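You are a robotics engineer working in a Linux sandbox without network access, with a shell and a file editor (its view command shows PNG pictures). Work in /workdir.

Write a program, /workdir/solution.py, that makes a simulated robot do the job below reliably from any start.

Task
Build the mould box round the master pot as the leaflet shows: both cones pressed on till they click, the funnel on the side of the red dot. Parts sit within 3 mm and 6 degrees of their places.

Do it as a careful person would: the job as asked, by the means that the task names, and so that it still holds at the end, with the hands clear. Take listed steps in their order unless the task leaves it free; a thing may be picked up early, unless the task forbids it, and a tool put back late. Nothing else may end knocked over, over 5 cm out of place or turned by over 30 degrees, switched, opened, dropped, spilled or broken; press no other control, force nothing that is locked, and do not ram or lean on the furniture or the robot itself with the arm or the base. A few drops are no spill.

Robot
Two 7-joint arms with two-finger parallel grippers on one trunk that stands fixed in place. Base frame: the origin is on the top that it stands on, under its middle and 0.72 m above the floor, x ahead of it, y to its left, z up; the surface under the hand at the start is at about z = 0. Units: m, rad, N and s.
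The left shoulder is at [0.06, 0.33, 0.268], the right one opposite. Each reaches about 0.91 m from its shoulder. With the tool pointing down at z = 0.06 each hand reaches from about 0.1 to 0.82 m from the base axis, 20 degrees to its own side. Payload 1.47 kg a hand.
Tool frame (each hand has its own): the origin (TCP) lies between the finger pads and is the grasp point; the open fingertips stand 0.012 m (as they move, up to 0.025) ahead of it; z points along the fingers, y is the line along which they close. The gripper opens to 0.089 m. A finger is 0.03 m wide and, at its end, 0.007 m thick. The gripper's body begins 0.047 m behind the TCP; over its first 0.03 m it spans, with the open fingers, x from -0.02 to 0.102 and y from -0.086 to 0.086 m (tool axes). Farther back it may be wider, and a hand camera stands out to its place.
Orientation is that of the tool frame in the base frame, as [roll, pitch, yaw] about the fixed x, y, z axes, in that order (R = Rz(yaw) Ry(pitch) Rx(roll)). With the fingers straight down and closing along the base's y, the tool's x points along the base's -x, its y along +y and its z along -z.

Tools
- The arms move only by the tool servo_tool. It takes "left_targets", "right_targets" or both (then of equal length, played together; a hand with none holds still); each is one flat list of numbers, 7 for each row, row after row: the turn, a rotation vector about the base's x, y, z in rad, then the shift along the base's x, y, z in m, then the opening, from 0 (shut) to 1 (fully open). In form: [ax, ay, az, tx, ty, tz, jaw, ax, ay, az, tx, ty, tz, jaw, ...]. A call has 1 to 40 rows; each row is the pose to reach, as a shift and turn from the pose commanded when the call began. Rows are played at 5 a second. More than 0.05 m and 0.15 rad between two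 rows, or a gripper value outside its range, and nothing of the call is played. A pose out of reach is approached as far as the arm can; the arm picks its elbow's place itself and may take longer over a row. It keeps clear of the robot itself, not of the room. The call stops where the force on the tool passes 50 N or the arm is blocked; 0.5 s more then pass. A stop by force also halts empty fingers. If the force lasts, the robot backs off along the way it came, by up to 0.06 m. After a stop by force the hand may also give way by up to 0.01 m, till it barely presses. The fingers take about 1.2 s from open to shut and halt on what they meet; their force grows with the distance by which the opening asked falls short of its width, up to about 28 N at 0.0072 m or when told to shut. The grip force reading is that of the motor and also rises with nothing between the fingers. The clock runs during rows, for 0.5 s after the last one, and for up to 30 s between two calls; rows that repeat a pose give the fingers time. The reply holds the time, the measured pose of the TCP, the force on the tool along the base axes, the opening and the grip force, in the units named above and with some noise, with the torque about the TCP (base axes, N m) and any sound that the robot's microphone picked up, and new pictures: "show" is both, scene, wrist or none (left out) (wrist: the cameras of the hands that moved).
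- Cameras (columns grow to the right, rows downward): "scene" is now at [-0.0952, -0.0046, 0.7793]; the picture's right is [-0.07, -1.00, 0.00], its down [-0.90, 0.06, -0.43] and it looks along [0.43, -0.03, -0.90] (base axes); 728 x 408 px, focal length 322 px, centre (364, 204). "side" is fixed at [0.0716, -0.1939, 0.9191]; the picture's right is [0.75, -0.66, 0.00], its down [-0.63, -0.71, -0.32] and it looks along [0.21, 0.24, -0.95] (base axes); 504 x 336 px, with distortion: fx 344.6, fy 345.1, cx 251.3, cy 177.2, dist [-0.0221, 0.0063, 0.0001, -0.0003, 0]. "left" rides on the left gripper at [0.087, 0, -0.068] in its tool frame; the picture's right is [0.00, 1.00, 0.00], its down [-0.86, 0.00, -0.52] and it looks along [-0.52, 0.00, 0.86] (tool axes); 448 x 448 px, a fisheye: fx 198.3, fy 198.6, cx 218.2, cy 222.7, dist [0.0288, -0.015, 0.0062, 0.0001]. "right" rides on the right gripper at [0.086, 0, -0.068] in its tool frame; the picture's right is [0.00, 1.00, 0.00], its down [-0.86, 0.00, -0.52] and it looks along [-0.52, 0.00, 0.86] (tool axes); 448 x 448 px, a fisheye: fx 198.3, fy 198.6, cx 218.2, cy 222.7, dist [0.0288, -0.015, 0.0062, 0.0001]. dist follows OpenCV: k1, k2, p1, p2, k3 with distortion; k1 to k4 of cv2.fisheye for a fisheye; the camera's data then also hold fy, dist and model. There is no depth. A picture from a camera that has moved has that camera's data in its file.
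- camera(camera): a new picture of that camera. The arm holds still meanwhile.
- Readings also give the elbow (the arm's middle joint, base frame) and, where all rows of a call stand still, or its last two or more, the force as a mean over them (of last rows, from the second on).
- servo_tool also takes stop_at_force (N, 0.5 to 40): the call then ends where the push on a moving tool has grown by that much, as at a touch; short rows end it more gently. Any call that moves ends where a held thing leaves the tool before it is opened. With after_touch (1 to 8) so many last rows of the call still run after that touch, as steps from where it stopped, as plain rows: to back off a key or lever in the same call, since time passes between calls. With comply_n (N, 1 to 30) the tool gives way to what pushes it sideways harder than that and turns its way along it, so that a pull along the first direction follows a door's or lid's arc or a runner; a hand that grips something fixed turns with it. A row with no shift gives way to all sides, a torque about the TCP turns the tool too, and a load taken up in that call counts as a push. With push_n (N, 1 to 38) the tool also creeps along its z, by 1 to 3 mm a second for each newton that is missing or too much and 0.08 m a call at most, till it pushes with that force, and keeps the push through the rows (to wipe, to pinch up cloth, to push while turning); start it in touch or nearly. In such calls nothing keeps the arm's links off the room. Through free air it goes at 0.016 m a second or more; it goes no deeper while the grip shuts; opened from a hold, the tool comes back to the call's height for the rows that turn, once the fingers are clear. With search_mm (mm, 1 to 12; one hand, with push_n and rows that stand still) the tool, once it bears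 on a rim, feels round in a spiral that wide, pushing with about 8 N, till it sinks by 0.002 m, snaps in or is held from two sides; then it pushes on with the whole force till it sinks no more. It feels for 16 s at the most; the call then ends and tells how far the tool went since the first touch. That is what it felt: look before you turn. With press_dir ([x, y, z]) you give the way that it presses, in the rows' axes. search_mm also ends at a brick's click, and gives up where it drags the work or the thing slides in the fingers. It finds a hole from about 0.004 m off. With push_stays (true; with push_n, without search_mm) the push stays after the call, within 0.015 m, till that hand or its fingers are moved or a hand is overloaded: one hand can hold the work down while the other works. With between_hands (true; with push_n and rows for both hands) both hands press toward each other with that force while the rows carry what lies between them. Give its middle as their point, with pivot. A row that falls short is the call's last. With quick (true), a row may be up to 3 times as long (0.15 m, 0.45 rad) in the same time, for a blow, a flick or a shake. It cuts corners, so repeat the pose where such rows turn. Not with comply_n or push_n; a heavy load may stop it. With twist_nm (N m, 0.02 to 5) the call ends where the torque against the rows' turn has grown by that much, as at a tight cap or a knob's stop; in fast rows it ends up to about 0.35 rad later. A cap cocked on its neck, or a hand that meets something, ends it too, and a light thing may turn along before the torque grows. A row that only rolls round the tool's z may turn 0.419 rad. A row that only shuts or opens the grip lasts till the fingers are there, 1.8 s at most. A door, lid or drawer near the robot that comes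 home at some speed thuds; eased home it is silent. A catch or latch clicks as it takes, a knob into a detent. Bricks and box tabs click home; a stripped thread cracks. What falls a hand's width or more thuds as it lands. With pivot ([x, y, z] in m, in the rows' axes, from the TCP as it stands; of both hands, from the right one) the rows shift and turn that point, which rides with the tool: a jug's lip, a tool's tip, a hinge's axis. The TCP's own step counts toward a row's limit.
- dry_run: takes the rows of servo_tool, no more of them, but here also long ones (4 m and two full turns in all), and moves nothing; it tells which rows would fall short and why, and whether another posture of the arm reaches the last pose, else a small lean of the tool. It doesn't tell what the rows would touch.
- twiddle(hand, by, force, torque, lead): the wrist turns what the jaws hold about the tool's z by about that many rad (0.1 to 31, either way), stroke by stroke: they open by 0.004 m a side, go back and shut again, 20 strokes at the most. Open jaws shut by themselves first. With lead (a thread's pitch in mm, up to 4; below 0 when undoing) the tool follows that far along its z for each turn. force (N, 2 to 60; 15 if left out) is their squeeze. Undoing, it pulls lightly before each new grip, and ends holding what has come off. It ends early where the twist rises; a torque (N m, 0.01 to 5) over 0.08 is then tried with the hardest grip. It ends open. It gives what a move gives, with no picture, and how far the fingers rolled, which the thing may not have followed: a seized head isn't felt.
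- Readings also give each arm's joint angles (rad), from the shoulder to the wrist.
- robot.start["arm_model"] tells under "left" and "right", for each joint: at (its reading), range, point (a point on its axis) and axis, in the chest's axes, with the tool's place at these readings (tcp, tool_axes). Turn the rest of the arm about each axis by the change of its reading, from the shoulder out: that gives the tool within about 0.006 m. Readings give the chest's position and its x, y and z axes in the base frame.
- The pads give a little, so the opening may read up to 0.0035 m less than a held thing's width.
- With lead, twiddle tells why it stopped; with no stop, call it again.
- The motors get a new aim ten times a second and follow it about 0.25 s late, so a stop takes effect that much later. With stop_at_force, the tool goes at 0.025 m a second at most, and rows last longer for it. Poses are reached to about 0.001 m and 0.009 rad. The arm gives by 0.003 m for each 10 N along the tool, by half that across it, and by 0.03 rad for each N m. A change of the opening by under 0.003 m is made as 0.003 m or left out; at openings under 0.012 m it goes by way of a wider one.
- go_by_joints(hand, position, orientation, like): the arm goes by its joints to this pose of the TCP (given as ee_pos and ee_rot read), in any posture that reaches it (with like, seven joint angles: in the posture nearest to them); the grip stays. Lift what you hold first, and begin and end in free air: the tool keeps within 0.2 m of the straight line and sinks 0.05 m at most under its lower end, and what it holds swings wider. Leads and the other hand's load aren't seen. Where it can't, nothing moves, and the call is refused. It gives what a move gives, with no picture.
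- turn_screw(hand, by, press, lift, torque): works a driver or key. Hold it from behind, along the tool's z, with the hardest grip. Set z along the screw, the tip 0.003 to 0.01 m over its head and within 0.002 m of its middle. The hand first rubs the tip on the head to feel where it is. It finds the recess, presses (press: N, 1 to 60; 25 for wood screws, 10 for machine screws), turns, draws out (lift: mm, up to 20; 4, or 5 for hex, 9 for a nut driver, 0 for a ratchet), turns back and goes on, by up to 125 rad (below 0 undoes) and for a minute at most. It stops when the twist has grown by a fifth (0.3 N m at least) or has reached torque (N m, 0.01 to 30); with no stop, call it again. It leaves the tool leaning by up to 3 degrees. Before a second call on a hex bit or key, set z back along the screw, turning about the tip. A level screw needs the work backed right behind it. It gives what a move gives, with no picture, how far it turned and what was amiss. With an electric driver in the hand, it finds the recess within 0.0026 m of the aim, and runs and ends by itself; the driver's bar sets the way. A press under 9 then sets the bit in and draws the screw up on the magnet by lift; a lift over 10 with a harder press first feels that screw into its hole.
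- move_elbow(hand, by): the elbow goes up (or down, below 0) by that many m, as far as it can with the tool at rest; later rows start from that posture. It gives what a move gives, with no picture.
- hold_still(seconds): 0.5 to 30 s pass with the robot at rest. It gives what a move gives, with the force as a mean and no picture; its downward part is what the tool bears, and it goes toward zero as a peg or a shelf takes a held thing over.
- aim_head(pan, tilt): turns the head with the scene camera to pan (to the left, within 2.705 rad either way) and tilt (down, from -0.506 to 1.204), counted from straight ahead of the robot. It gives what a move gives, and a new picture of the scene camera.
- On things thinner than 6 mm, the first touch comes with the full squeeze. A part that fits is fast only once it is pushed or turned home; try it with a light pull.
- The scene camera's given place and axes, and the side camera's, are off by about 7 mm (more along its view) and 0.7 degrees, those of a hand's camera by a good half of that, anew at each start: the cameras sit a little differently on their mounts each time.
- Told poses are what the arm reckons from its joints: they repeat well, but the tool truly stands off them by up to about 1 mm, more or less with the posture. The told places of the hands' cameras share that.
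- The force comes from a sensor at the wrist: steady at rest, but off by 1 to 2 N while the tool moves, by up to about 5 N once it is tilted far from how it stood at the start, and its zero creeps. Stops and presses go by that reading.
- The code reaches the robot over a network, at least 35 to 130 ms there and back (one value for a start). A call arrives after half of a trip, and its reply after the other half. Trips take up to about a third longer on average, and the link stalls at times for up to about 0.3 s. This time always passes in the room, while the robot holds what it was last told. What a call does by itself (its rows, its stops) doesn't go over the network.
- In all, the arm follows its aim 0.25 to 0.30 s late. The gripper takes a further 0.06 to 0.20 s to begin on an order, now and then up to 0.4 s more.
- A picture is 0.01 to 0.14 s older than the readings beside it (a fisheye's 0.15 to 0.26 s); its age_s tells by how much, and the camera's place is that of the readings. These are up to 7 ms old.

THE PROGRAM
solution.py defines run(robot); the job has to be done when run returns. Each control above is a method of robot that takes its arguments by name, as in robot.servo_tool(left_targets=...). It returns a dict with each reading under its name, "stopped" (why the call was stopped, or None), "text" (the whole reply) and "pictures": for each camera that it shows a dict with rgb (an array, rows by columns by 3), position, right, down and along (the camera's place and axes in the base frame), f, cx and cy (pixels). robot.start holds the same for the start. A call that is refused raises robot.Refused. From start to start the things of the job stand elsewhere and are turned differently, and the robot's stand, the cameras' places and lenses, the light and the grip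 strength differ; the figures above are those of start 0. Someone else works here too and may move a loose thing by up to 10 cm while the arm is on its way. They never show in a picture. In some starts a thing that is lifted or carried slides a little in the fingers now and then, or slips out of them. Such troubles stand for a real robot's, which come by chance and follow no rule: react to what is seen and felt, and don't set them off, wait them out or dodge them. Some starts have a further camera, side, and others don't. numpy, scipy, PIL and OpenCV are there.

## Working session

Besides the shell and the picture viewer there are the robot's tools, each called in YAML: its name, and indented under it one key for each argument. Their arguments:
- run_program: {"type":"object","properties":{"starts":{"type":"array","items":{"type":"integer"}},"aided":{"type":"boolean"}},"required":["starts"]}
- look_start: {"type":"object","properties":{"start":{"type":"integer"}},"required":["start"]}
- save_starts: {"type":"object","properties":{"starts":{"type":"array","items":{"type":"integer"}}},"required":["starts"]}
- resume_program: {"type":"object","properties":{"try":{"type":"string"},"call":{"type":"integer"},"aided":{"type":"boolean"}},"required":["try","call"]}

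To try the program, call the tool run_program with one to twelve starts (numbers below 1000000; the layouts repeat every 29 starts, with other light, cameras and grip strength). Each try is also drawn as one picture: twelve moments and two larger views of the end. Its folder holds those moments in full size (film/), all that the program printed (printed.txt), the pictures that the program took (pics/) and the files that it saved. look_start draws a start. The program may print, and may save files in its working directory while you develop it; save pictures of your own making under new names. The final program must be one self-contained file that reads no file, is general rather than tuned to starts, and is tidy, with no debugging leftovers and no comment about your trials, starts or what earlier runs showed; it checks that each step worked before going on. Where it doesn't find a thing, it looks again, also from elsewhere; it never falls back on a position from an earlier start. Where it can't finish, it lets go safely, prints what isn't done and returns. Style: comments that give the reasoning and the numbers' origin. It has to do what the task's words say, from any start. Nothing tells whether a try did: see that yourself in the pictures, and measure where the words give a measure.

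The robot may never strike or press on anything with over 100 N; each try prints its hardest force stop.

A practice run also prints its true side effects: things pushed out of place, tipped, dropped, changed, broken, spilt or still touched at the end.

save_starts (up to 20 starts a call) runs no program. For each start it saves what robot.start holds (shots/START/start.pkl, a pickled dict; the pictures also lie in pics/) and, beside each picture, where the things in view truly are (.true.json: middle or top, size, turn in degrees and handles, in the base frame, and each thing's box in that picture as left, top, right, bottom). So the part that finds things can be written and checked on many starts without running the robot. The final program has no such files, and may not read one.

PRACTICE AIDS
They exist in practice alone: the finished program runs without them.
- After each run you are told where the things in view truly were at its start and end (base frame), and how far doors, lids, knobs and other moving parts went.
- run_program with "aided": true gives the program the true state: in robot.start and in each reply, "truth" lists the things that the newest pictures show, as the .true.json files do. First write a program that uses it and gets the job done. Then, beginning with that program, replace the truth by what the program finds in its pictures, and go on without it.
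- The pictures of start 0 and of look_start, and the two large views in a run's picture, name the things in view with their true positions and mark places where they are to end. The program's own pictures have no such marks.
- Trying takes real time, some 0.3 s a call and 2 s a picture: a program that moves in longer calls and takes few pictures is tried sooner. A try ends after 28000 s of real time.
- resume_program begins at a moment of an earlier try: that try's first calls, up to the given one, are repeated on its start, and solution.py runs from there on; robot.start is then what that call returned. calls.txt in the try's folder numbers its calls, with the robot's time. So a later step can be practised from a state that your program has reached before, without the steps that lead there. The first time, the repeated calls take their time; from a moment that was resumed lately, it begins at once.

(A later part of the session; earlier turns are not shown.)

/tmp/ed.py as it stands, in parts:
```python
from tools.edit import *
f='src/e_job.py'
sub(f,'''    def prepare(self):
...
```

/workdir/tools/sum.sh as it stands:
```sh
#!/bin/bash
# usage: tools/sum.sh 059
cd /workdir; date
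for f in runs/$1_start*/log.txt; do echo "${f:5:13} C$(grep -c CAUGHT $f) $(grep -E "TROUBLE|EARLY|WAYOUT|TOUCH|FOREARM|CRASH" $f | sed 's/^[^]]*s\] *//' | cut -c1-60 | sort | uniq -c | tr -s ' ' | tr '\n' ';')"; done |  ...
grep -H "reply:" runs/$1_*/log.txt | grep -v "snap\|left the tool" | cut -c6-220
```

run_program:
  starts: [186,188,189,190,191,192,193,194,195,196,197,198]
  aided: true

```text
start 186: the program ran to its end; ended at 26 s after 10 calls; force stops 0; side effects: none; picture: runs/064_start186/film.png
truly, at the start (base frame, m): master pot middle [0.19, 0.052, 0.024], turned -132.0 degrees; long wall middle [0.257, 0.265, 0.046], turned -90.0 degrees; short wall middle [0.367, 0.265, 0.046], turned -90.0 degrees; long wall middle [0.312, 0.265, 0.046], turned -90.0 degrees; short wall middle [0.422, 0.265, 0.046], turned -90.0 degrees; pouring bridge middle [0.213, -0.187, 0.012], turned -92.0 degrees; weight pin middle [0.402, -0.104, 0.01], turned -55.0 degrees; small funnel middle [0.423, -0.258, 0.021], turned -112.0 degrees; register cone middle [0.497, -0.075, 0.007], turned 76.0 degrees; register cone middle [0.484, 0.007, 0.007], turned -174.0 degrees; mould box leaflet middle [0.626, 0.061, 0.128], turned -91.0 degrees; votive mould middle [0.417, -0.49, 0.025], turned 90.0 degrees; sliding pin middle [0.327, -0.465, 0.016], turned -83.0 degrees
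truly, at the end (base frame, m): master pot middle [0.19, 0.052, 0.024], turned -132.0 degrees; long wall middle [0.257, 0.265, 0.046], turned -90.0 degrees; short wall middle [0.367, 0.265, 0.046], turned -90.0 degrees; long wall middle [0.312, 0.265, 0.046], turned -90.0 degrees; short wall middle [0.422, 0.265, 0.046], turned -90.0 degrees; pouring bridge middle [0.213, -0.187, 0.012], turned -92.0 degrees; weight pin middle [0.402, -0.104, 0.01], turned -55.0 degrees; small funnel middle [0.423, -0.258, 0.021], turned -112.0 degrees; register cone middle [0.497, -0.075, 0.007], turned 76.0 degrees; register cone middle [0.484, 0.007, 0.007], turned -174.0 degrees
Stopped at go_by_joints was refused (it found no way there; nothing moved).
Not in place: the first cone, the second cone, the pot, the first long wall, the second long wall, the first short wall, the second short wall, the bridge, the weight pin, the funnel.
finished, real 24s

start 188: the program ran to its end; ended at 640 s after 479 calls; force stops 0; side effects: none; picture: runs/064_start188/film.png
truly, at the start (base frame, m): master pot middle [0.125, 0.012, 0.024], turned 33.0 degrees; long wall middle [0.257, 0.115, 0.046], turned -90.0 degrees; short wall middle [0.367, 0.115, 0.046], turned -90.0 degrees; long wall middle [0.312, 0.115, 0.046], turned -90.0 degrees; short wall middle [0.422, 0.115, 0.046], turned -90.0 degrees; pouring bridge middle [0.06, -0.196, 0.012], turned -149.0 degrees; weight pin middle [0.291, -0.277, 0.01], turned -19.0 degrees; small funnel middle [0.441, -0.119, 0.021], turned 154.0 degrees; register cone middle [0.342, -0.286, 0.007], turned 132.0 degrees; register cone middle [0.336, -0.401, 0.007], turned 58.0 degrees; mould box leaflet middle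 [0.613, -0.122, 0.128], turned -92.0 degrees
truly, at the end (base frame, m): master pot middle [0.338, -0.1, 0.04], turned -15.0 degrees; long wall middle [0.293, -0.099, 0.046], turned -90.0 degrees; short wall middle [0.337, -0.153, 0.046], turned -180.0 degrees; long wall middle [0.381, -0.099, 0.046], turned -90.0 degrees; short wall middle [0.337, -0.047, 0.046], turned -180.0 degrees; pouring bridge middle [0.338, -0.1, 0.084], turned -90.0 degrees; weight pin middle [0.338, -0.101, 0.094], turned 6.0 degrees; small funnel middle [0.338, -0.136, 0.104], turned 108.0 degrees; register cone middle [0.364, -0.136, 0.026], turned -54.0 degrees; register cone middle [0.31, -0.064, 0.026], turned -50.0 degrees
The mould box is built.
finished, real 843s

start 189: the program ran to its end; ended at 729 s after 568 calls; force stops 0; side effects: none; picture: runs/064_start189/film.png
truly, at the start (base frame, m): master pot middle [0.097, 0.183, 0.024], turned 33.0 degrees; long wall middle [0.207, 0.315, 0.046], turned -90.0 degrees; short wall middle [0.317, 0.315, 0.046], turned -90.0 degrees; long wall middle [0.262, 0.315, 0.046], turned -90.0 degrees; short wall middle [0.372, 0.315, 0.046], turned -90.0 degrees; pouring bridge middle [0.376, -0.129, 0.012], turned 71.0 degrees; weight pin middle [0.145, 0.039, 0.01], turned 0.0 degrees; small funnel middle [0.079, -0.142, 0.021], turned 68.0 degrees; register cone middle [0.178, 0.143, 0.007], turned -57.0 degrees; register cone middle [0.095, 0.078, 0.007], turned 133.0 degrees; mould box leaflet middle [0.531, 0.156, 0.128], turned -87.0 degrees
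truly, at the end (base frame, m): master pot middle [0.287, 0.101, 0.04], turned 12.0 degrees; long wall middle [0.243, 0.1, 0.046], turned -90.0 degrees; short wall middle [0.287, 0.047, 0.046], turned -180.0 degrees; long wall middle [0.331, 0.1, 0.046], turned -90.0 degrees; short wall middle [0.287, 0.153, 0.046], turned 0.0 degrees; pouring bridge middle [0.288, 0.1, 0.084], turned -90.0 degrees; weight pin middle [0.288, 0.1, 0.094], turned -8.0 degrees; small funnel middle [0.287, 0.063, 0.104], turned 112.0 degrees; register cone middle [0.314, 0.064, 0.026], turned -53.0 degrees; register cone middle [0.26, 0.136, 0.026], turned -46.0 degrees; spiral plate middle [0.246, -0.798, 0.013], turned -100.0 degrees
The mould box is built.
finished, real 989s

start 190: the program ran to its end; ended at 596 s after 442 calls; force stops 0; side effects: none; picture: runs/064_start190/film.png
truly, at the start (base frame, m): master pot middle [0.211, -0.132, 0.024], turned 115.0 degrees; long wall middle [0.207, 0.265, 0.046], turned -90.0 degrees; short wall middle [0.317, 0.265, 0.046], turned -90.0 degrees; long wall middle [0.262, 0.265, 0.046], turned -90.0 degrees; short wall middle [0.372, 0.265, 0.046], turned -90.0 degrees; pouring bridge middle [0.398, -0.181, 0.012], turned -132.0 degrees; weight pin middle [0.043, -0.155, 0.01], turned -75.0 degrees; small funnel middle [0.147, -0.053, 0.021], turned -22.0 degrees; register cone middle [0.171, 0.125, 0.007], turned -155.0 degrees; register cone middle [0.199, 0.083, 0.007], turned 110.0 degrees; mould box leaflet middle [0.548, 0.141, 0.128], turned -82.0 degrees
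truly, at the end (base frame, m): master pot middle [0.286, 0.05, 0.04], turned 115.0 degrees; long wall middle [0.243, 0.05, 0.046], turned -90.0 degrees; short wall middle [0.287, -0.003, 0.046], turned -180.0 degrees; long wall middle [0.331, 0.05, 0.046], turned -90.0 degrees; short wall middle [0.287, 0.103, 0.046], turned 0.0 degrees; pouring bridge middle [0.288, 0.05, 0.084], turned -90.0 degrees; weight pin middle [0.288, 0.05, 0.094], turned -16.0 degrees; small funnel middle [0.288, 0.013, 0.104], turned 24.0 degrees; register cone middle [0.26, 0.086, 0.026], turned -54.0 degrees; register cone middle [0.314, 0.014, 0.026], turned -31.0 degrees; spiral plate middle [0.246, -0.848, 0.013], turned -100.0 degrees
The mould box is built.
finished, real 817s

start 191: the program ran to its end; ended at 681 s after 486 calls; force stops 0; side effects: none; picture: runs/064_start191/film.png
truly, at the start (base frame, m): master pot middle [0.184, 0.224, 0.024], turned 101.0 degrees; long wall middle [0.257, 0.365, 0.046], turned -90.0 degrees; short wall middle [0.367, 0.365, 0.046], turned -90.0 degrees; long wall middle [0.312, 0.365, 0.046], turned -90.0 degrees; short wall middle [0.422, 0.365, 0.046], turned -90.0 degrees; pouring bridge middle [0.226, -0.203, 0.012], turned 111.0 degrees; weight pin middle [0.162, 0.014, 0.01], turned -37.0 degrees; small funnel middle [0.24, 0.029, 0.021], turned -44.0 degrees; register cone middle [0.228, 0.152, 0.007], turned -177.0 degrees; register cone middle [0.203, 0.113, 0.007], turned -49.0 degrees; mould box leaflet middle [0.566, 0.136, 0.128], turned -95.0 degrees
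truly, at the end (base frame, m): master pot middle [0.337, 0.15, 0.04], turned 86.0 degrees; long wall middle [0.293, 0.15, 0.046], turned -90.0 degrees; short wall middle [0.337, 0.097, 0.046], turned -180.0 degrees; long wall middle [0.381, 0.15, 0.046], turned -90.0 degrees; short wall middle [0.337, 0.203, 0.046], turned -180.0 degrees; pouring bridge middle [0.337, 0.15, 0.084], turned -90.0 degrees; weight pin middle [0.337, 0.15, 0.094], turned -22.0 degrees; small funnel middle [0.338, 0.113, 0.104], turned -21.0 degrees; register cone middle [0.364, 0.114, 0.026], turned -69.0 degrees; register cone middle [0.31, 0.186, 0.026], turned 31.0 degrees
The mould box is built.
finished, real 889s

start 192: the program ran to its end; ended at 800 s after 582 calls; force stops 0; side effects: none; picture: runs/064_start192/film.png
truly, at the start (base frame, m): master pot middle [0.177, -0.315, 0.024], turned -86.0 degrees; long wall middle [0.157, 0.265, 0.046], turned -90.0 degrees; short wall middle [0.267, 0.265, 0.046], turned -90.0 degrees; long wall middle [0.212, 0.265, 0.046], turned -90.0 degrees; short wall middle [0.322, 0.265, 0.046], turned -90.0 degrees; pouring bridge middle [0.315, -0.211, 0.012], turned -122.0 degrees; weight pin middle [0.344, 0.06, 0.01], turned 57.0 degrees; small funnel middle [0.072, 0.081, 0.021], turned -9.0 degrees; register cone middle [0.094, 0.213, 0.007], turned 165.0 degrees; register cone middle [0.094, 0.013, 0.007], turned -163.0 degrees; mould box leaflet middle [0.531, 0.079, 0.128], turned -88.0 degrees
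truly, at the end (base frame, m): master pot middle [0.237, 0.051, 0.04], turned -11.0 degrees; long wall middle [0.193, 0.05, 0.046], turned -90.0 degrees; short wall middle [0.237, -0.003, 0.046], turned -180.0 degrees; long wall middle [0.281, 0.05, 0.046], turned -90.0 degrees; short wall middle [0.237, 0.103, 0.046], turned 180.0 degrees; pouring bridge middle [0.237, 0.051, 0.084], turned -90.0 degrees; weight pin middle [0.237, 0.05, 0.094], turned 127.0 degrees; small funnel middle [0.237, 0.015, 0.104], turned 9.0 degrees; register cone middle [0.21, 0.086, 0.026], turned -31.0 degrees; register cone middle [0.264, 0.014, 0.026], turned -48.0 degrees; spiral plate middle [0.196, -0.848, 0.013], turned -100.0 degrees; votive lid middle [0.24, 0.87, 0.015], turned -70.0 degrees; votive candle middle [0.24, 0.97, 0.027], turned 90.0 degrees
truly, parts that move: right window handle turns from 0 (shut) to 90 (open) degrees: 0 at the start, 0 to 0 on the way, 0 at the end
The mould box is built.
finished, real 1066s

start 193: the program ran to its end; ended at 596 s after 446 calls; force stops 0; side effects: none; picture: runs/064_start193/film.png
truly, at the start (base frame, m): master pot middle [0.097, 0.071, 0.024], turned -16.0 degrees; long wall middle [0.207, 0.315, 0.046], turned -90.0 degrees; short wall middle [0.317, 0.315, 0.046], turned -90.0 degrees; long wall middle [0.262, 0.315, 0.046], turned -90.0 degrees; short wall middle [0.372, 0.315, 0.046], turned -90.0 degrees; pouring bridge middle [0.393, -0.016, 0.012], turned 48.0 degrees; weight pin middle [0.105, -0.107, 0.01], turned 59.0 degrees; small funnel middle [0.137, 0.167, 0.021], turned -18.0 degrees; register cone middle [0.381, -0.136, 0.007], turned -36.0 degrees; register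 cone middle [0.283, -0.226, 0.007], turned -149.0 degrees; mould box leaflet middle [0.568, 0.13, 0.128], turned -91.0 degrees
truly, at the end (base frame, m): master pot middle [0.288, 0.1, 0.04], turned -43.0 degrees; long wall middle [0.243, 0.1, 0.046], turned -90.0 degrees; short wall middle [0.287, 0.047, 0.046], turned 180.0 degrees; long wall middle [0.331, 0.1, 0.046], turned 90.0 degrees; short wall middle [0.287, 0.153, 0.046], turned 0.0 degrees; pouring bridge middle [0.288, 0.101, 0.084], turned -90.0 degrees; weight pin middle [0.288, 0.101, 0.094], turned 168.0 degrees; small funnel middle [0.288, 0.065, 0.104], turned -45.0 degrees; register cone middle [0.314, 0.064, 0.026], turned -48.0 degrees; register cone middle [0.26, 0.136, 0.026], turned 124.0 degrees; spiral plate middle [0.246, -0.798, 0.013], turned -100.0 degrees
The mould box is built.
finished, real 813s

start 194: the program ran to its end; ended at 860 s after 587 calls; force stops 0; side effects: none; picture: runs/064_start194/film.png
truly, at the start (base frame, m): master pot middle [0.095, 0.035, 0.024], turned -18.0 degrees; long wall middle [0.157, 0.265, 0.046], turned -90.0 degrees; short wall middle [0.267, 0.265, 0.046], turned -90.0 degrees; long wall middle [0.212, 0.265, 0.046], turned -90.0 degrees; short wall middle [0.322, 0.265, 0.046], turned -90.0 degrees; pouring bridge middle [0.375, -0.218, 0.012], turned -175.0 degrees; weight pin middle [0.272, -0.098, 0.01], turned 44.0 degrees; small funnel middle [0.117, -0.115, 0.021], turned 82.0 degrees; register cone middle [0.389, 0.028, 0.007], turned -55.0 degrees; register cone middle [0.103, -0.029, 0.007], turned -94.0 degrees; mould box leaflet middle [0.521, 0.079, 0.128], turned -90.0 degrees
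truly, at the end (base frame, m): master pot middle [0.238, 0.05, 0.04], turned -53.0 degrees; long wall middle [0.193, 0.05, 0.046], turned -90.0 degrees; short wall middle [0.237, -0.003, 0.046], turned -180.0 degrees; long wall middle [0.281, 0.05, 0.046], turned -90.0 degrees; short wall middle [0.237, 0.103, 0.046], turned 0.0 degrees; pouring bridge middle [0.237, 0.051, 0.084], turned -90.0 degrees; weight pin middle [0.237, 0.052, 0.094], turned -126.0 degrees; small funnel middle [0.237, 0.015, 0.104], turned 24.0 degrees; register cone middle [0.264, 0.014, 0.026], turned -48.0 degrees; register cone middle [0.21, 0.086, 0.026], turned 61.0 degrees; spiral plate middle [0.196, -0.848, 0.013], turned -100.0 degrees; votive lid middle [0.24, 0.87, 0.015], turned -70.0 degrees; votive candle middle [0.24, 0.97, 0.027], turned 90.0 degrees
The mould box is built.
finished, real 1124s

start 195: the program ran to its end; ended at 852 s after 676 calls; force stops 0; side effects: none; picture: runs/064_start195/film.png
truly, at the start (base frame, m): master pot middle [0.428, 0.037, 0.024], turned -35.0 degrees; long wall middle [0.207, 0.215, 0.046], turned -90.0 degrees; short wall middle [0.317, 0.215, 0.046], turned -90.0 degrees; long wall middle [0.262, 0.215, 0.046], turned -90.0 degrees; short wall middle [0.372, 0.215, 0.046], turned -90.0 degrees; pouring bridge middle [0.168, -0.322, 0.012], turned -90.0 degrees; weight pin middle [0.115, 0.032, 0.01], turned -46.0 degrees; small funnel middle [0.177, -0.167, 0.021], turned 4.0 degrees; register cone middle [0.153, 0.18, 0.007], turned 146.0 degrees; register cone middle [0.446, -0.047, 0.007], turned 152.0 degrees; mould box leaflet middle [0.58, 0.01, 0.128], turned -90.0 degrees
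truly, at the end (base frame, m): master pot middle [0.286, 0.001, 0.04], turned -20.0 degrees; long wall middle [0.243, 0.0, 0.046], turned -90.0 degrees; short wall middle [0.287, -0.053, 0.046], turned -180.0 degrees; long wall middle [0.331, 0.001, 0.046], turned -90.0 degrees; short wall middle [0.287, 0.053, 0.046], turned -180.0 degrees; pouring bridge middle [0.287, 0.001, 0.084], turned -90.0 degrees; weight pin middle [0.287, 0.001, 0.094], turned -125.0 degrees; small funnel middle [0.287, -0.034, 0.104], turned 15.0 degrees; register cone middle [0.26, 0.036, 0.026], turned -45.0 degrees; register cone middle [0.314, -0.036, 0.026], turned -45.0 degrees; spiral plate middle [0.246, -0.898, 0.013], turned -100.0 degrees
The mould box is built.
finished, real 1140s

start 196: the program ran to its end; ended at 634 s after 456 calls; force stops 0; side effects: none; picture: runs/064_start196/film.png
truly, at the start (base frame, m): master pot middle [0.264, -0.125, 0.024], turned -95.0 degrees; long wall middle [0.257, 0.215, 0.046], turned -90.0 degrees; short wall middle [0.367, 0.215, 0.046], turned -90.0 degrees; long wall middle [0.312, 0.215, 0.046], turned -90.0 degrees; short wall middle [0.422, 0.215, 0.046], turned -90.0 degrees; pouring bridge middle [0.081, -0.156, 0.012], turned 133.0 degrees; weight pin middle [0.473, -0.153, 0.01], turned -95.0 degrees; small funnel middle [0.158, 0.059, 0.021], turned -62.0 degrees; register cone middle [0.425, -0.34, 0.007], turned -165.0 degrees; register cone middle [0.377, -0.165, 0.007], turned -156.0 degrees; mould box leaflet middle [0.597, 0.106, 0.128], turned -94.0 degrees; sliding pin middle [0.327, -0.515, 0.016], turned -83.0 degrees; votive mould middle [0.417, -0.54, 0.025], turned 90.0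 degrees
truly, at the end (base frame, m): master pot middle [0.336, 0.0, 0.04], turned -83.0 degrees; long wall middle [0.293, 0.0, 0.046], turned -90.0 degrees; short wall middle [0.337, -0.053, 0.046], turned 180.0 degrees; long wall middle [0.381, 0.0, 0.046], turned -90.0 degrees; short wall middle [0.337, 0.053, 0.046], turned -180.0 degrees; pouring bridge middle [0.337, 0.0, 0.084], turned -90.0 degrees; weight pin middle [0.337, 0.0, 0.094], turned -19.0 degrees; small funnel middle [0.337, -0.036, 0.104], turned 2.0 degrees; register cone middle [0.31, 0.036, 0.026], turned 139.0 degrees; register cone middle [0.364, -0.036, 0.026], turned 139.0 degrees
The mould box is built.
finished, real 849s

start 197: the program ran to its end; ended at 631 s after 468 calls; force stops 0; side effects: none; picture: runs/064_start197/film.png
truly, at the start (base frame, m): master pot middle [0.011, 0.108, 0.024], turned -166.0 degrees; long wall middle [0.157, 0.315, 0.046], turned -90.0 degrees; short wall middle [0.267, 0.315, 0.046], turned -90.0 degrees; long wall middle [0.212, 0.315, 0.046], turned -90.0 degrees; short wall middle [0.322, 0.315, 0.046], turned -90.0 degrees; pouring bridge middle [0.403, -0.134, 0.012], turned 50.0 degrees; weight pin middle [0.234, -0.046, 0.01], turned -55.0 degrees; small funnel middle [0.343, -0.244, 0.021], turned 148.0 degrees; register cone middle [0.332, -0.03, 0.007], turned 59.0 degrees; register cone middle [0.083, 0.224, 0.007], turned -74.0 degrees; mould box leaflet middle [0.477, 0.177, 0.128], turned -91.0 degrees
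truly, at the end (base frame, m): master pot middle [0.237, 0.101, 0.04], turned -166.0 degrees; long wall middle [0.193, 0.1, 0.046], turned -90.0 degrees; short wall middle [0.237, 0.047, 0.046], turned -180.0 degrees; long wall middle [0.281, 0.1, 0.046], turned -90.0 degrees; short wall middle [0.237, 0.153, 0.046], turned -180.0 degrees; pouring bridge middle [0.237, 0.1, 0.084], turned -90.0 degrees; weight pin middle [0.237, 0.101, 0.094], turned -30.0 degrees; small funnel middle [0.237, 0.063, 0.104], turned 163.0 degrees; register cone middle [0.264, 0.064, 0.026], turned -54.0 degrees; register cone middle [0.21, 0.136, 0.026], turned -46.0 degrees; spiral plate middle [0.196, -0.798, 0.013], turned -100.0 degrees
The mould box is built.
finished, real 859s

start 198: the program ran to its end; ended at 588 s after 440 calls; force stops 0; side effects: none; picture: runs/064_start198/film.png
truly, at the start (base frame, m): master pot middle [0.208, -0.237, 0.024], turned 85.0 degrees; long wall middle [0.257, 0.215, 0.046], turned -90.0 degrees; short wall middle [0.367, 0.215, 0.046], turned -90.0 degrees; long wall middle [0.312, 0.215, 0.046], turned -90.0 degrees; short wall middle [0.422, 0.215, 0.046], turned -90.0 degrees; pouring bridge middle [0.298, -0.324, 0.012], turned 169.0 degrees; weight pin middle [0.178, 0.103, 0.01], turned -145.0 degrees; small funnel middle [0.432, -0.1, 0.014], turned -161.0 degrees; register cone middle [0.348, -0.219, 0.007], turned 165.0 degrees; register cone middle [0.215, 0.017, 0.007], turned 54.0 degrees; mould box leaflet middle [0.608, -0.007, 0.128], turned -89.0 degrees
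truly, at the end (base frame, m): master pot middle [0.337, 0.0, 0.04], turned 112.0 degrees; long wall middle [0.293, 0.0, 0.046], turned -90.0 degrees; short wall middle [0.337, -0.053, 0.046], turned -180.0 degrees; long wall middle [0.381, 0.0, 0.046], turned -90.0 degrees; short wall middle [0.337, 0.053, 0.046], turned 0.0 degrees; pouring bridge middle [0.338, 0.0, 0.084], turned -90.0 degrees; weight pin middle [0.338, 0.0, 0.094], turned -161.0 degrees; small funnel middle [0.337, -0.035, 0.104], turned -46.0 degrees; register cone middle [0.31, 0.036, 0.026], turned 130.0 degrees; register cone middle [0.364, -0.036, 0.026], turned 147.0 degrees
The mould box is built.
finished, real 800s
```

```bash
cd /workdir && sed -i "s#f='src/e_job.py'#f='e_job.py'#" /tmp/ed.py && PYTHONPATH=$PYTHONPATH:/workdir python /tmp/ed.py && ./build.sh exp/full.py && grep -n "def clear_view" solution.py; tools/sum.sh 064
```

```text
2019:    def clear_view(self):
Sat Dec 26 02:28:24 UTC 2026
064_start186/ C0 
064_start188/ C0  1 TROUBLE it slipped;
064_start189/ C5  1 EARLY [-0.5 0.2 7.1]; 1 TROUBLE it slipped; 1 TROUBLE misfit it hangs lower than it seems to;
064_start190/ C1 
064_start191/ C2  1 FOREARM right [18. 20.] [ 333. -113. 147.] [-0.503 1.388 ; 1 TROUBLE the fingers did not close on it;
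064_start192/ C2  1 TROUBLE it is not seen in its place; 1 WAYOUT [ 235 -216 86] h-120 t0; 1 WAYOUT [ 255 -170 147] h-120 t0;
064_start193/ C1 
064_start194/ C7  1 FOREARM left [17. 20.] [409. -80. 220.] [ 0.485 0.918 0.52; 1 FOREARM left [17. 20.] [409. -81. 220.] [ 0.487 0.922 0.52; 1 TROUBLE it slipped;
064_start195/ C4  1 TROUBLE it is not seen in its place; 1 TROUBLE the fingers touched something on the way to it;
064_start196/ C1 
064_start197/ C0 
064_start198/ C0 
064_start192/log.txt:[228 349s]    reply: None {'left hand out of reach, approached as far as the arm can': 'row 13 (row 13: the arm would meet the other arm; short by 0.004 m and 0.0 rad)'}
```

View /workdir/runs/064_start192/film.png

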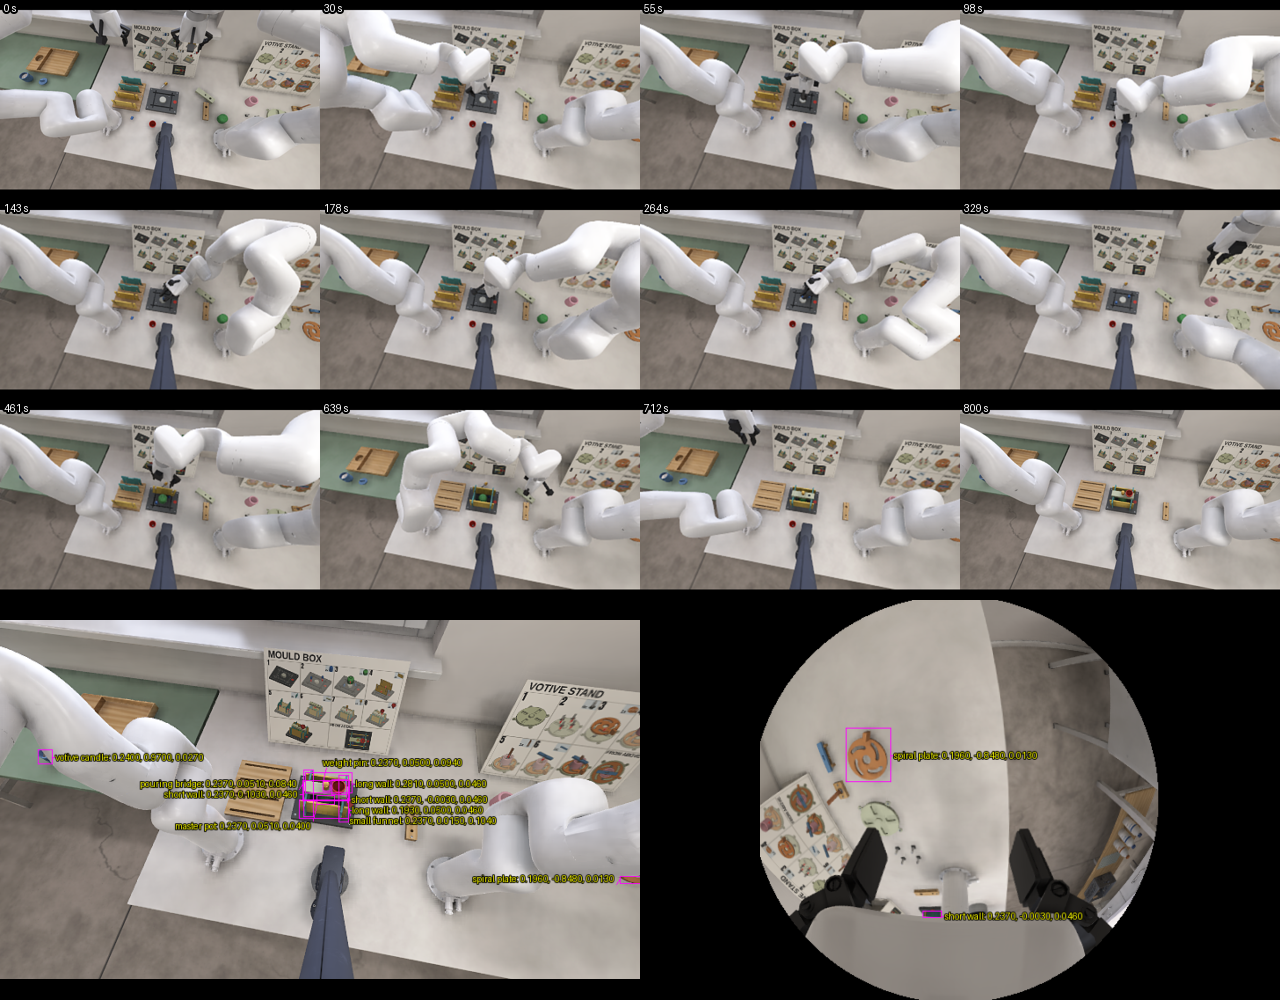

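```bash
cd /workdir && grep -n -B22 -A12 "WAYOUT \[ *235" runs/064_start192/log.txt | cut -c1-210; grep -n -B8 -A8 "not seen in its place" runs/064_start192/log.txt | cut -c1-200; grep -n -B12 -A10 "TROUBLE" runs/064_start195/log.txt | grep -v dry: | cut -c1-200
```

```text
85-[201 317s]    reply: None {'heard': 'snap'}
86-[201 317s] press 20 True [-2.2 -7.2 17. ]
87-[207 323s]    fit seated: x [ 0.3 -0.4  0.3 -0.5  0.  -0. ] swell 0.1 merit 0.96 n 35
88-[207 323s]    foot [ 0.3 -0.4  0.3  0.3 -0.4  0.3] 1
89-[207 323s] CHECKPOINT built2 real 440s
90-[207 323s] ===== the pot
91-[209 329s] park right [-0.007 -0.611  0.009  2.295  0.002  1.457  0.002]
92-[212 335s]    dry: left hand would fall short: row 22, 23, 24, 25, 26, 27, 28, 29 (row 22: the arm would meet the other arm; short by 0.012 m and 0.0 rad; another postur
93-[213 335s]    dry: left hand would fall short: row 18, 19, 20, 21 (row 18: the arm would meet the other arm; short by 0.008 m and 0.0 rad; another posture of the arm rea
94-[214 335s]    dry: left hand would fall short: row 27, 28, 29, 30, 31, 32 (row 27: the arm would meet the other arm; short by 0.008 m and 0.035 rad; another posture of t
95-[218 343s]    fit sure: x [ 0.   0.  -0.   0.  -0.  -5.6] swell 0.1 merit 0.79 n 97
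96-[218 343s] map POT[ 177 -315] l0 y0 g2 e[0 0 0] | HOLDER[ 212 -221] l0 y180 g1 ; all: BFHPP
97-[218 343s]    226 picks
98-[219 343s]    dry: left hand would fall short: row 8, 9, 10, 11, 12, 13, 17, 18 (row 8: the arm would meet the other arm; short by 0.008 m and 0.087 rad; no clear postur
99-[220 343s]    dry: left hand would fall short: row 2, 15, 16, 17, 18, 19, 20 (row 2: the arm would meet the other arm; short by 0.054 m and 0.0 rad; no clear posture rea
100-[221 343s]    dry: left hand would fall short: row 2, 20, 21, 22, 23, 24, 25 (row 2: the arm would meet the other arm; short by 0.054 m and 0.0 rad; no clear posture rea
101-[222 343s]    dry: left hand would fall short: row 7, 8, 9, 10, 11, 15, 16 (row 7: the arm would meet the other arm; short by 0.012 m and 0.087 rad; no clear posture rea
102-[223 343s]    dry: left hand would fall short: row 2, 15, 16, 17, 18, 19, 20 (row 2: the arm would meet the other arm; short by 0.054 m and 0.0 rad; no clear posture rea
103-[224 343s]    dry: left hand would fall short: row 2, 19, 20, 21, 22, 23, 24 (row 2: the arm would meet the other arm; short by 0.054 m and 0.0 rad; no clear posture rea
104-[225 343s]    dry: left hand would fall short: row 2, 3, 4, 5, 6, 7, 8, 9, 10 (row 2: the arm would meet the other arm; short by 0.009 m and 0.0 rad; another posture of 
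105-[226 343s]    dry: left hand would fall short: row 2, 3, 4 (row 2: the arm would meet the other arm; short by 0.015 m and 0.0 rad; another posture of the arm reaches the
106-[227 343s]    dry: left hand would fall short: row 2 (row 2: the arm would meet the other arm; short by 0.054 m and 0.0 rad; another posture of the arm reaches the last 
107:[227 343s] WAYOUT [ 235 -216   86] h-120 t0
108-[228 349s]    reply: None {'left hand out of reach, approached as far as the arm can': 'row 13 (row 13: the arm would meet the other arm; short by 0.004 m and 0.0 rad)'}
109-[229 352s] WAYOUT [ 255 -170  147] h-120 t0
110-[230 360s] park left [ 0.705  0.241  0.579  1.491 -0.126  1.45  -0.81 ]
111-[234 367s] plan right pick [ 182 -315   36] h0 t-25 open 67 place [242  49  52] h-15 t-25 refused 2
112-[237 374s]    fit found: x [-0.4  0.1  0.   0.  -0.  -0. ] swell 0.2 merit 0.75 n 108
113-[244 382s] gripped 51.2 of 51; off [-0.7  0.9  0.6] F [0.7 0.3 0.2]
114-[245 384s]    route vias 0 rows 16 top 0.105
115-[249 389s]    fit held: x [-0.6  0.1 -0.  -1.1 14.5  3.4 -0. ] swell 0.3 merit 0.56 n 106
116-[249 389s]    fit plate: x [ 0.   0.1  0.3  0.7 -0.1  2.7] swell -0.1 merit 0.93 n 174
117-[252 391s]    fit held: x [-0.6  0.   0.   0.1 16.3 -0.2  0. ] swell 0.3 merit 0.60 n 106
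118-[252 391s]    fit plate: x [-0.2  0.2  0.4  0.2  0.2  4.5] swell -0.1 merit 0.94 n 170
119-[256 396s] DEPTH POT 3 N [-0.3 -0.3 -0.1]
129-[278 423s]    fit held: x [ 0.1  0.1 -0.2 -5.2 -1.  -0.8 -0. ] swell -0.4 merit 0.77 n 98
130-[278 423s]    fit plate: x [ 0.2  0.3 -0.  -1.1  0.1  2.6] swell -0.2 merit 0.84 n 216
131-[281 425s]    fit held: x [ 0.1  0.1  0.  -5.3 -1.1 -0.6  0. ] swell -0.4 merit 0.76 n 98
132-[281 425s]    fit plate: x [ 0.4 -0.  -0.3  1.9 -1.1  1.8] swell -0.0 merit 0.88 n 196
133-[285 429s] DEPTH LONG_WALL 3 N [-0.  -0.2  9.4]
134-[286 431s] DEPTH LONG_WALL 10 N [ 0.1 -0.2  2.7]
135-[295 438s]    fit seated: x [ -2.9  -0.1   4.9 -43.2  72.    3.2] swell -0.2 merit 0.75 n 191
136-[295 438s]    foot [-2.7 -0.3 10.  -3.1  0.1 -0.1] 2
137:[295 438s] TROUBLE it is not seen in its place
138-[298 440s] map HOLDER[ 212 -220] l0 y-180 g1 | LONG_WALL[279  57] l0 y90 g0 ; all: BFHLP
139-[302 443s] map LONG_WALL[279  48] l0 y90 g0 ; all: BFHLP
140-[314 456s]    tumbled: [0.7  0.59 0.71 0.53 0.   0.58 0.   0.  ] [280.7  53.4   9.3] yaw90.3 lean4.3
141-[314 456s]    fit tumbled: x [ 0.1  0.2  5.2 75.4 -1.3  4.7] swell -0.2 merit 0.79 n 379
142-[314 456s] map LONG_WALL[281  50] l4 y90 g2 e[ 0  0 -1] ; all: BFHLP
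143-[314 456s]    294 picks
144-[316 456s] plan right pick [281  48  92] h90 t0 open 22 place [281  51  86] h90 t-4 refused 0
145-[319 467s]    fit found: x [ 0.3 -0.3  0.1 -4.3 -2.1 -4.2] swell -0.1 merit 0.78 n 92
99-[232 295s]    fit plate: x [ 0.3  0.4  0.1 -2.  -0.3  1.1] swell 0.1 merit 0.81 n 166
100-[235 297s]    fit held: x [-0.3  0.2 -0.1  2.1 -2.1  1.7 -0. ] swell -0.4 merit 0.72 n 106
101-[235 297s]    fit plate: x [-0.   0.2  0.2  0.7 -0.5  1.1] swell 0.0 merit 0.82 n 150
102-[239 301s] DEPTH LONG_WALL 3 N [-0.1  0.1 10.4]
103-[240 302s] DEPTH LONG_WALL 10 N [ 0.6 -0.3  8.6]
104-[240 302s] CAUGHT LONG_WALL [ 0.6 -0.3  8.6]
105-[243 304s]    fit held: x [-0.1  0.1 -0.4  1.   1.2  2.  -0. ] swell -0.4 merit 0.70 n 108
106-[243 304s]    fit plate: x [-0.   0.5 -0.2 -0.2 -1.3  0. ] swell 0.2 merit 0.77 n 165
107-[247 308s] DEPTH LONG_WALL 3 N [-0.1  0.  10.3]
108-[248 309s] DEPTH LONG_WALL 10 N [0.5 0.5 2.6]
109-[257 316s]    fit seated: x [ -6.4   0.6   5.2 -41.6  76.5   2.8] swell -0.2 merit 0.78 n 194
110-[257 316s]    foot [-6.1  0.4 10.6 -6.6  0.8 -0.1] 2
111:[257 316s] TROUBLE it is not seen in its place
112-[260 318s] map LONG_WALL[242  11] l0 y90 g0 ; all: BFHLP
113-[264 321s] map LONG_WALL[244   5] l0 y90 g0 ; all: BFHLP
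114-[276 335s]    tumbled: [0.73 0.65 0.74 0.65 0.36 0.27 0.13 0.13] [243.4   6.4   9.1] yaw90.2 lean4.2
115-[276 335s]    fit tumbled: x [ 0.3  3.3  5.  73.4 -0.1  2. ] swell -0.1 merit 0.82 n 375
116-[276 335s] map LONG_WALL[243   3] l4 y90 g2 e[ 0 -1 -1] ; all: BFHLP
117-[276 335s]    312 picks
118-[278 335s] plan right pick [243   1  91] h90 t0 open 22 place [243   1  86] h90 t-4 refused 0
119-[281 346s]    fit found: x [ 0.1 -0.2 -0.   3.1 -2.3 -3.9] swell 0.0 merit 0.87 n 95
120-[288 354s] gripped 6.0 of 6; off [-0.6  0.  -0. ] F [-0.1  0.2 -0.2]
121-[289 356s]    route vias 0 rows 5 top 0.131
--
180-[410 493s] park left [-0.003 -0.613  0.005  2.295 -0.002  1.457 -0.002]
181-[412 499s] park right [ 0.003 -0.611  0.     2.293 -0.002  1.461 -0.002]
186-[418 506s] park left [-0.002 -0.613  0.005  2.295  0.     1.459  0.003]
187-[420 512s] park right [ 0.    -0.607  0.     2.29   0.     1.459  0.002]
188-[422 518s] park left [ 0.    -0.613  0.003  2.297 -0.002  1.456  0.   ]
189-[426 525s] plan right pick [ 168 -282   30] h-90 t40 open 42 place [287  40 102] h-90 t40 refused 4
190-[429 534s]    fit found: x [-0.2  0.   0.   0.   0.   1.3] swell -0.1 merit 0.89 n 124
191:[431 538s] TROUBLE the fingers touched something on the way to it
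192-[434 542s] map BRIDGE[ 168 -321] l0 y-90 g0 | BRIDGE[ 178 -270] l0 y91 g0 ; all: BBFHP
193-[436 550s] park right [ 1.429 -1.136 -0.752  2.22  -0.702  1.852  0.829]
196-[444 566s]    fit sure: x [-0. -0. -0.  0.  0.  0.] swell -0.1 merit 0.87 n 124
197-[444 566s] map BRIDGE[ 178 -271] l0 y-89 g1 e[0 0 0] | HOLDER[ 262 -270] l0 y180 g1 ; all: BFHP
```

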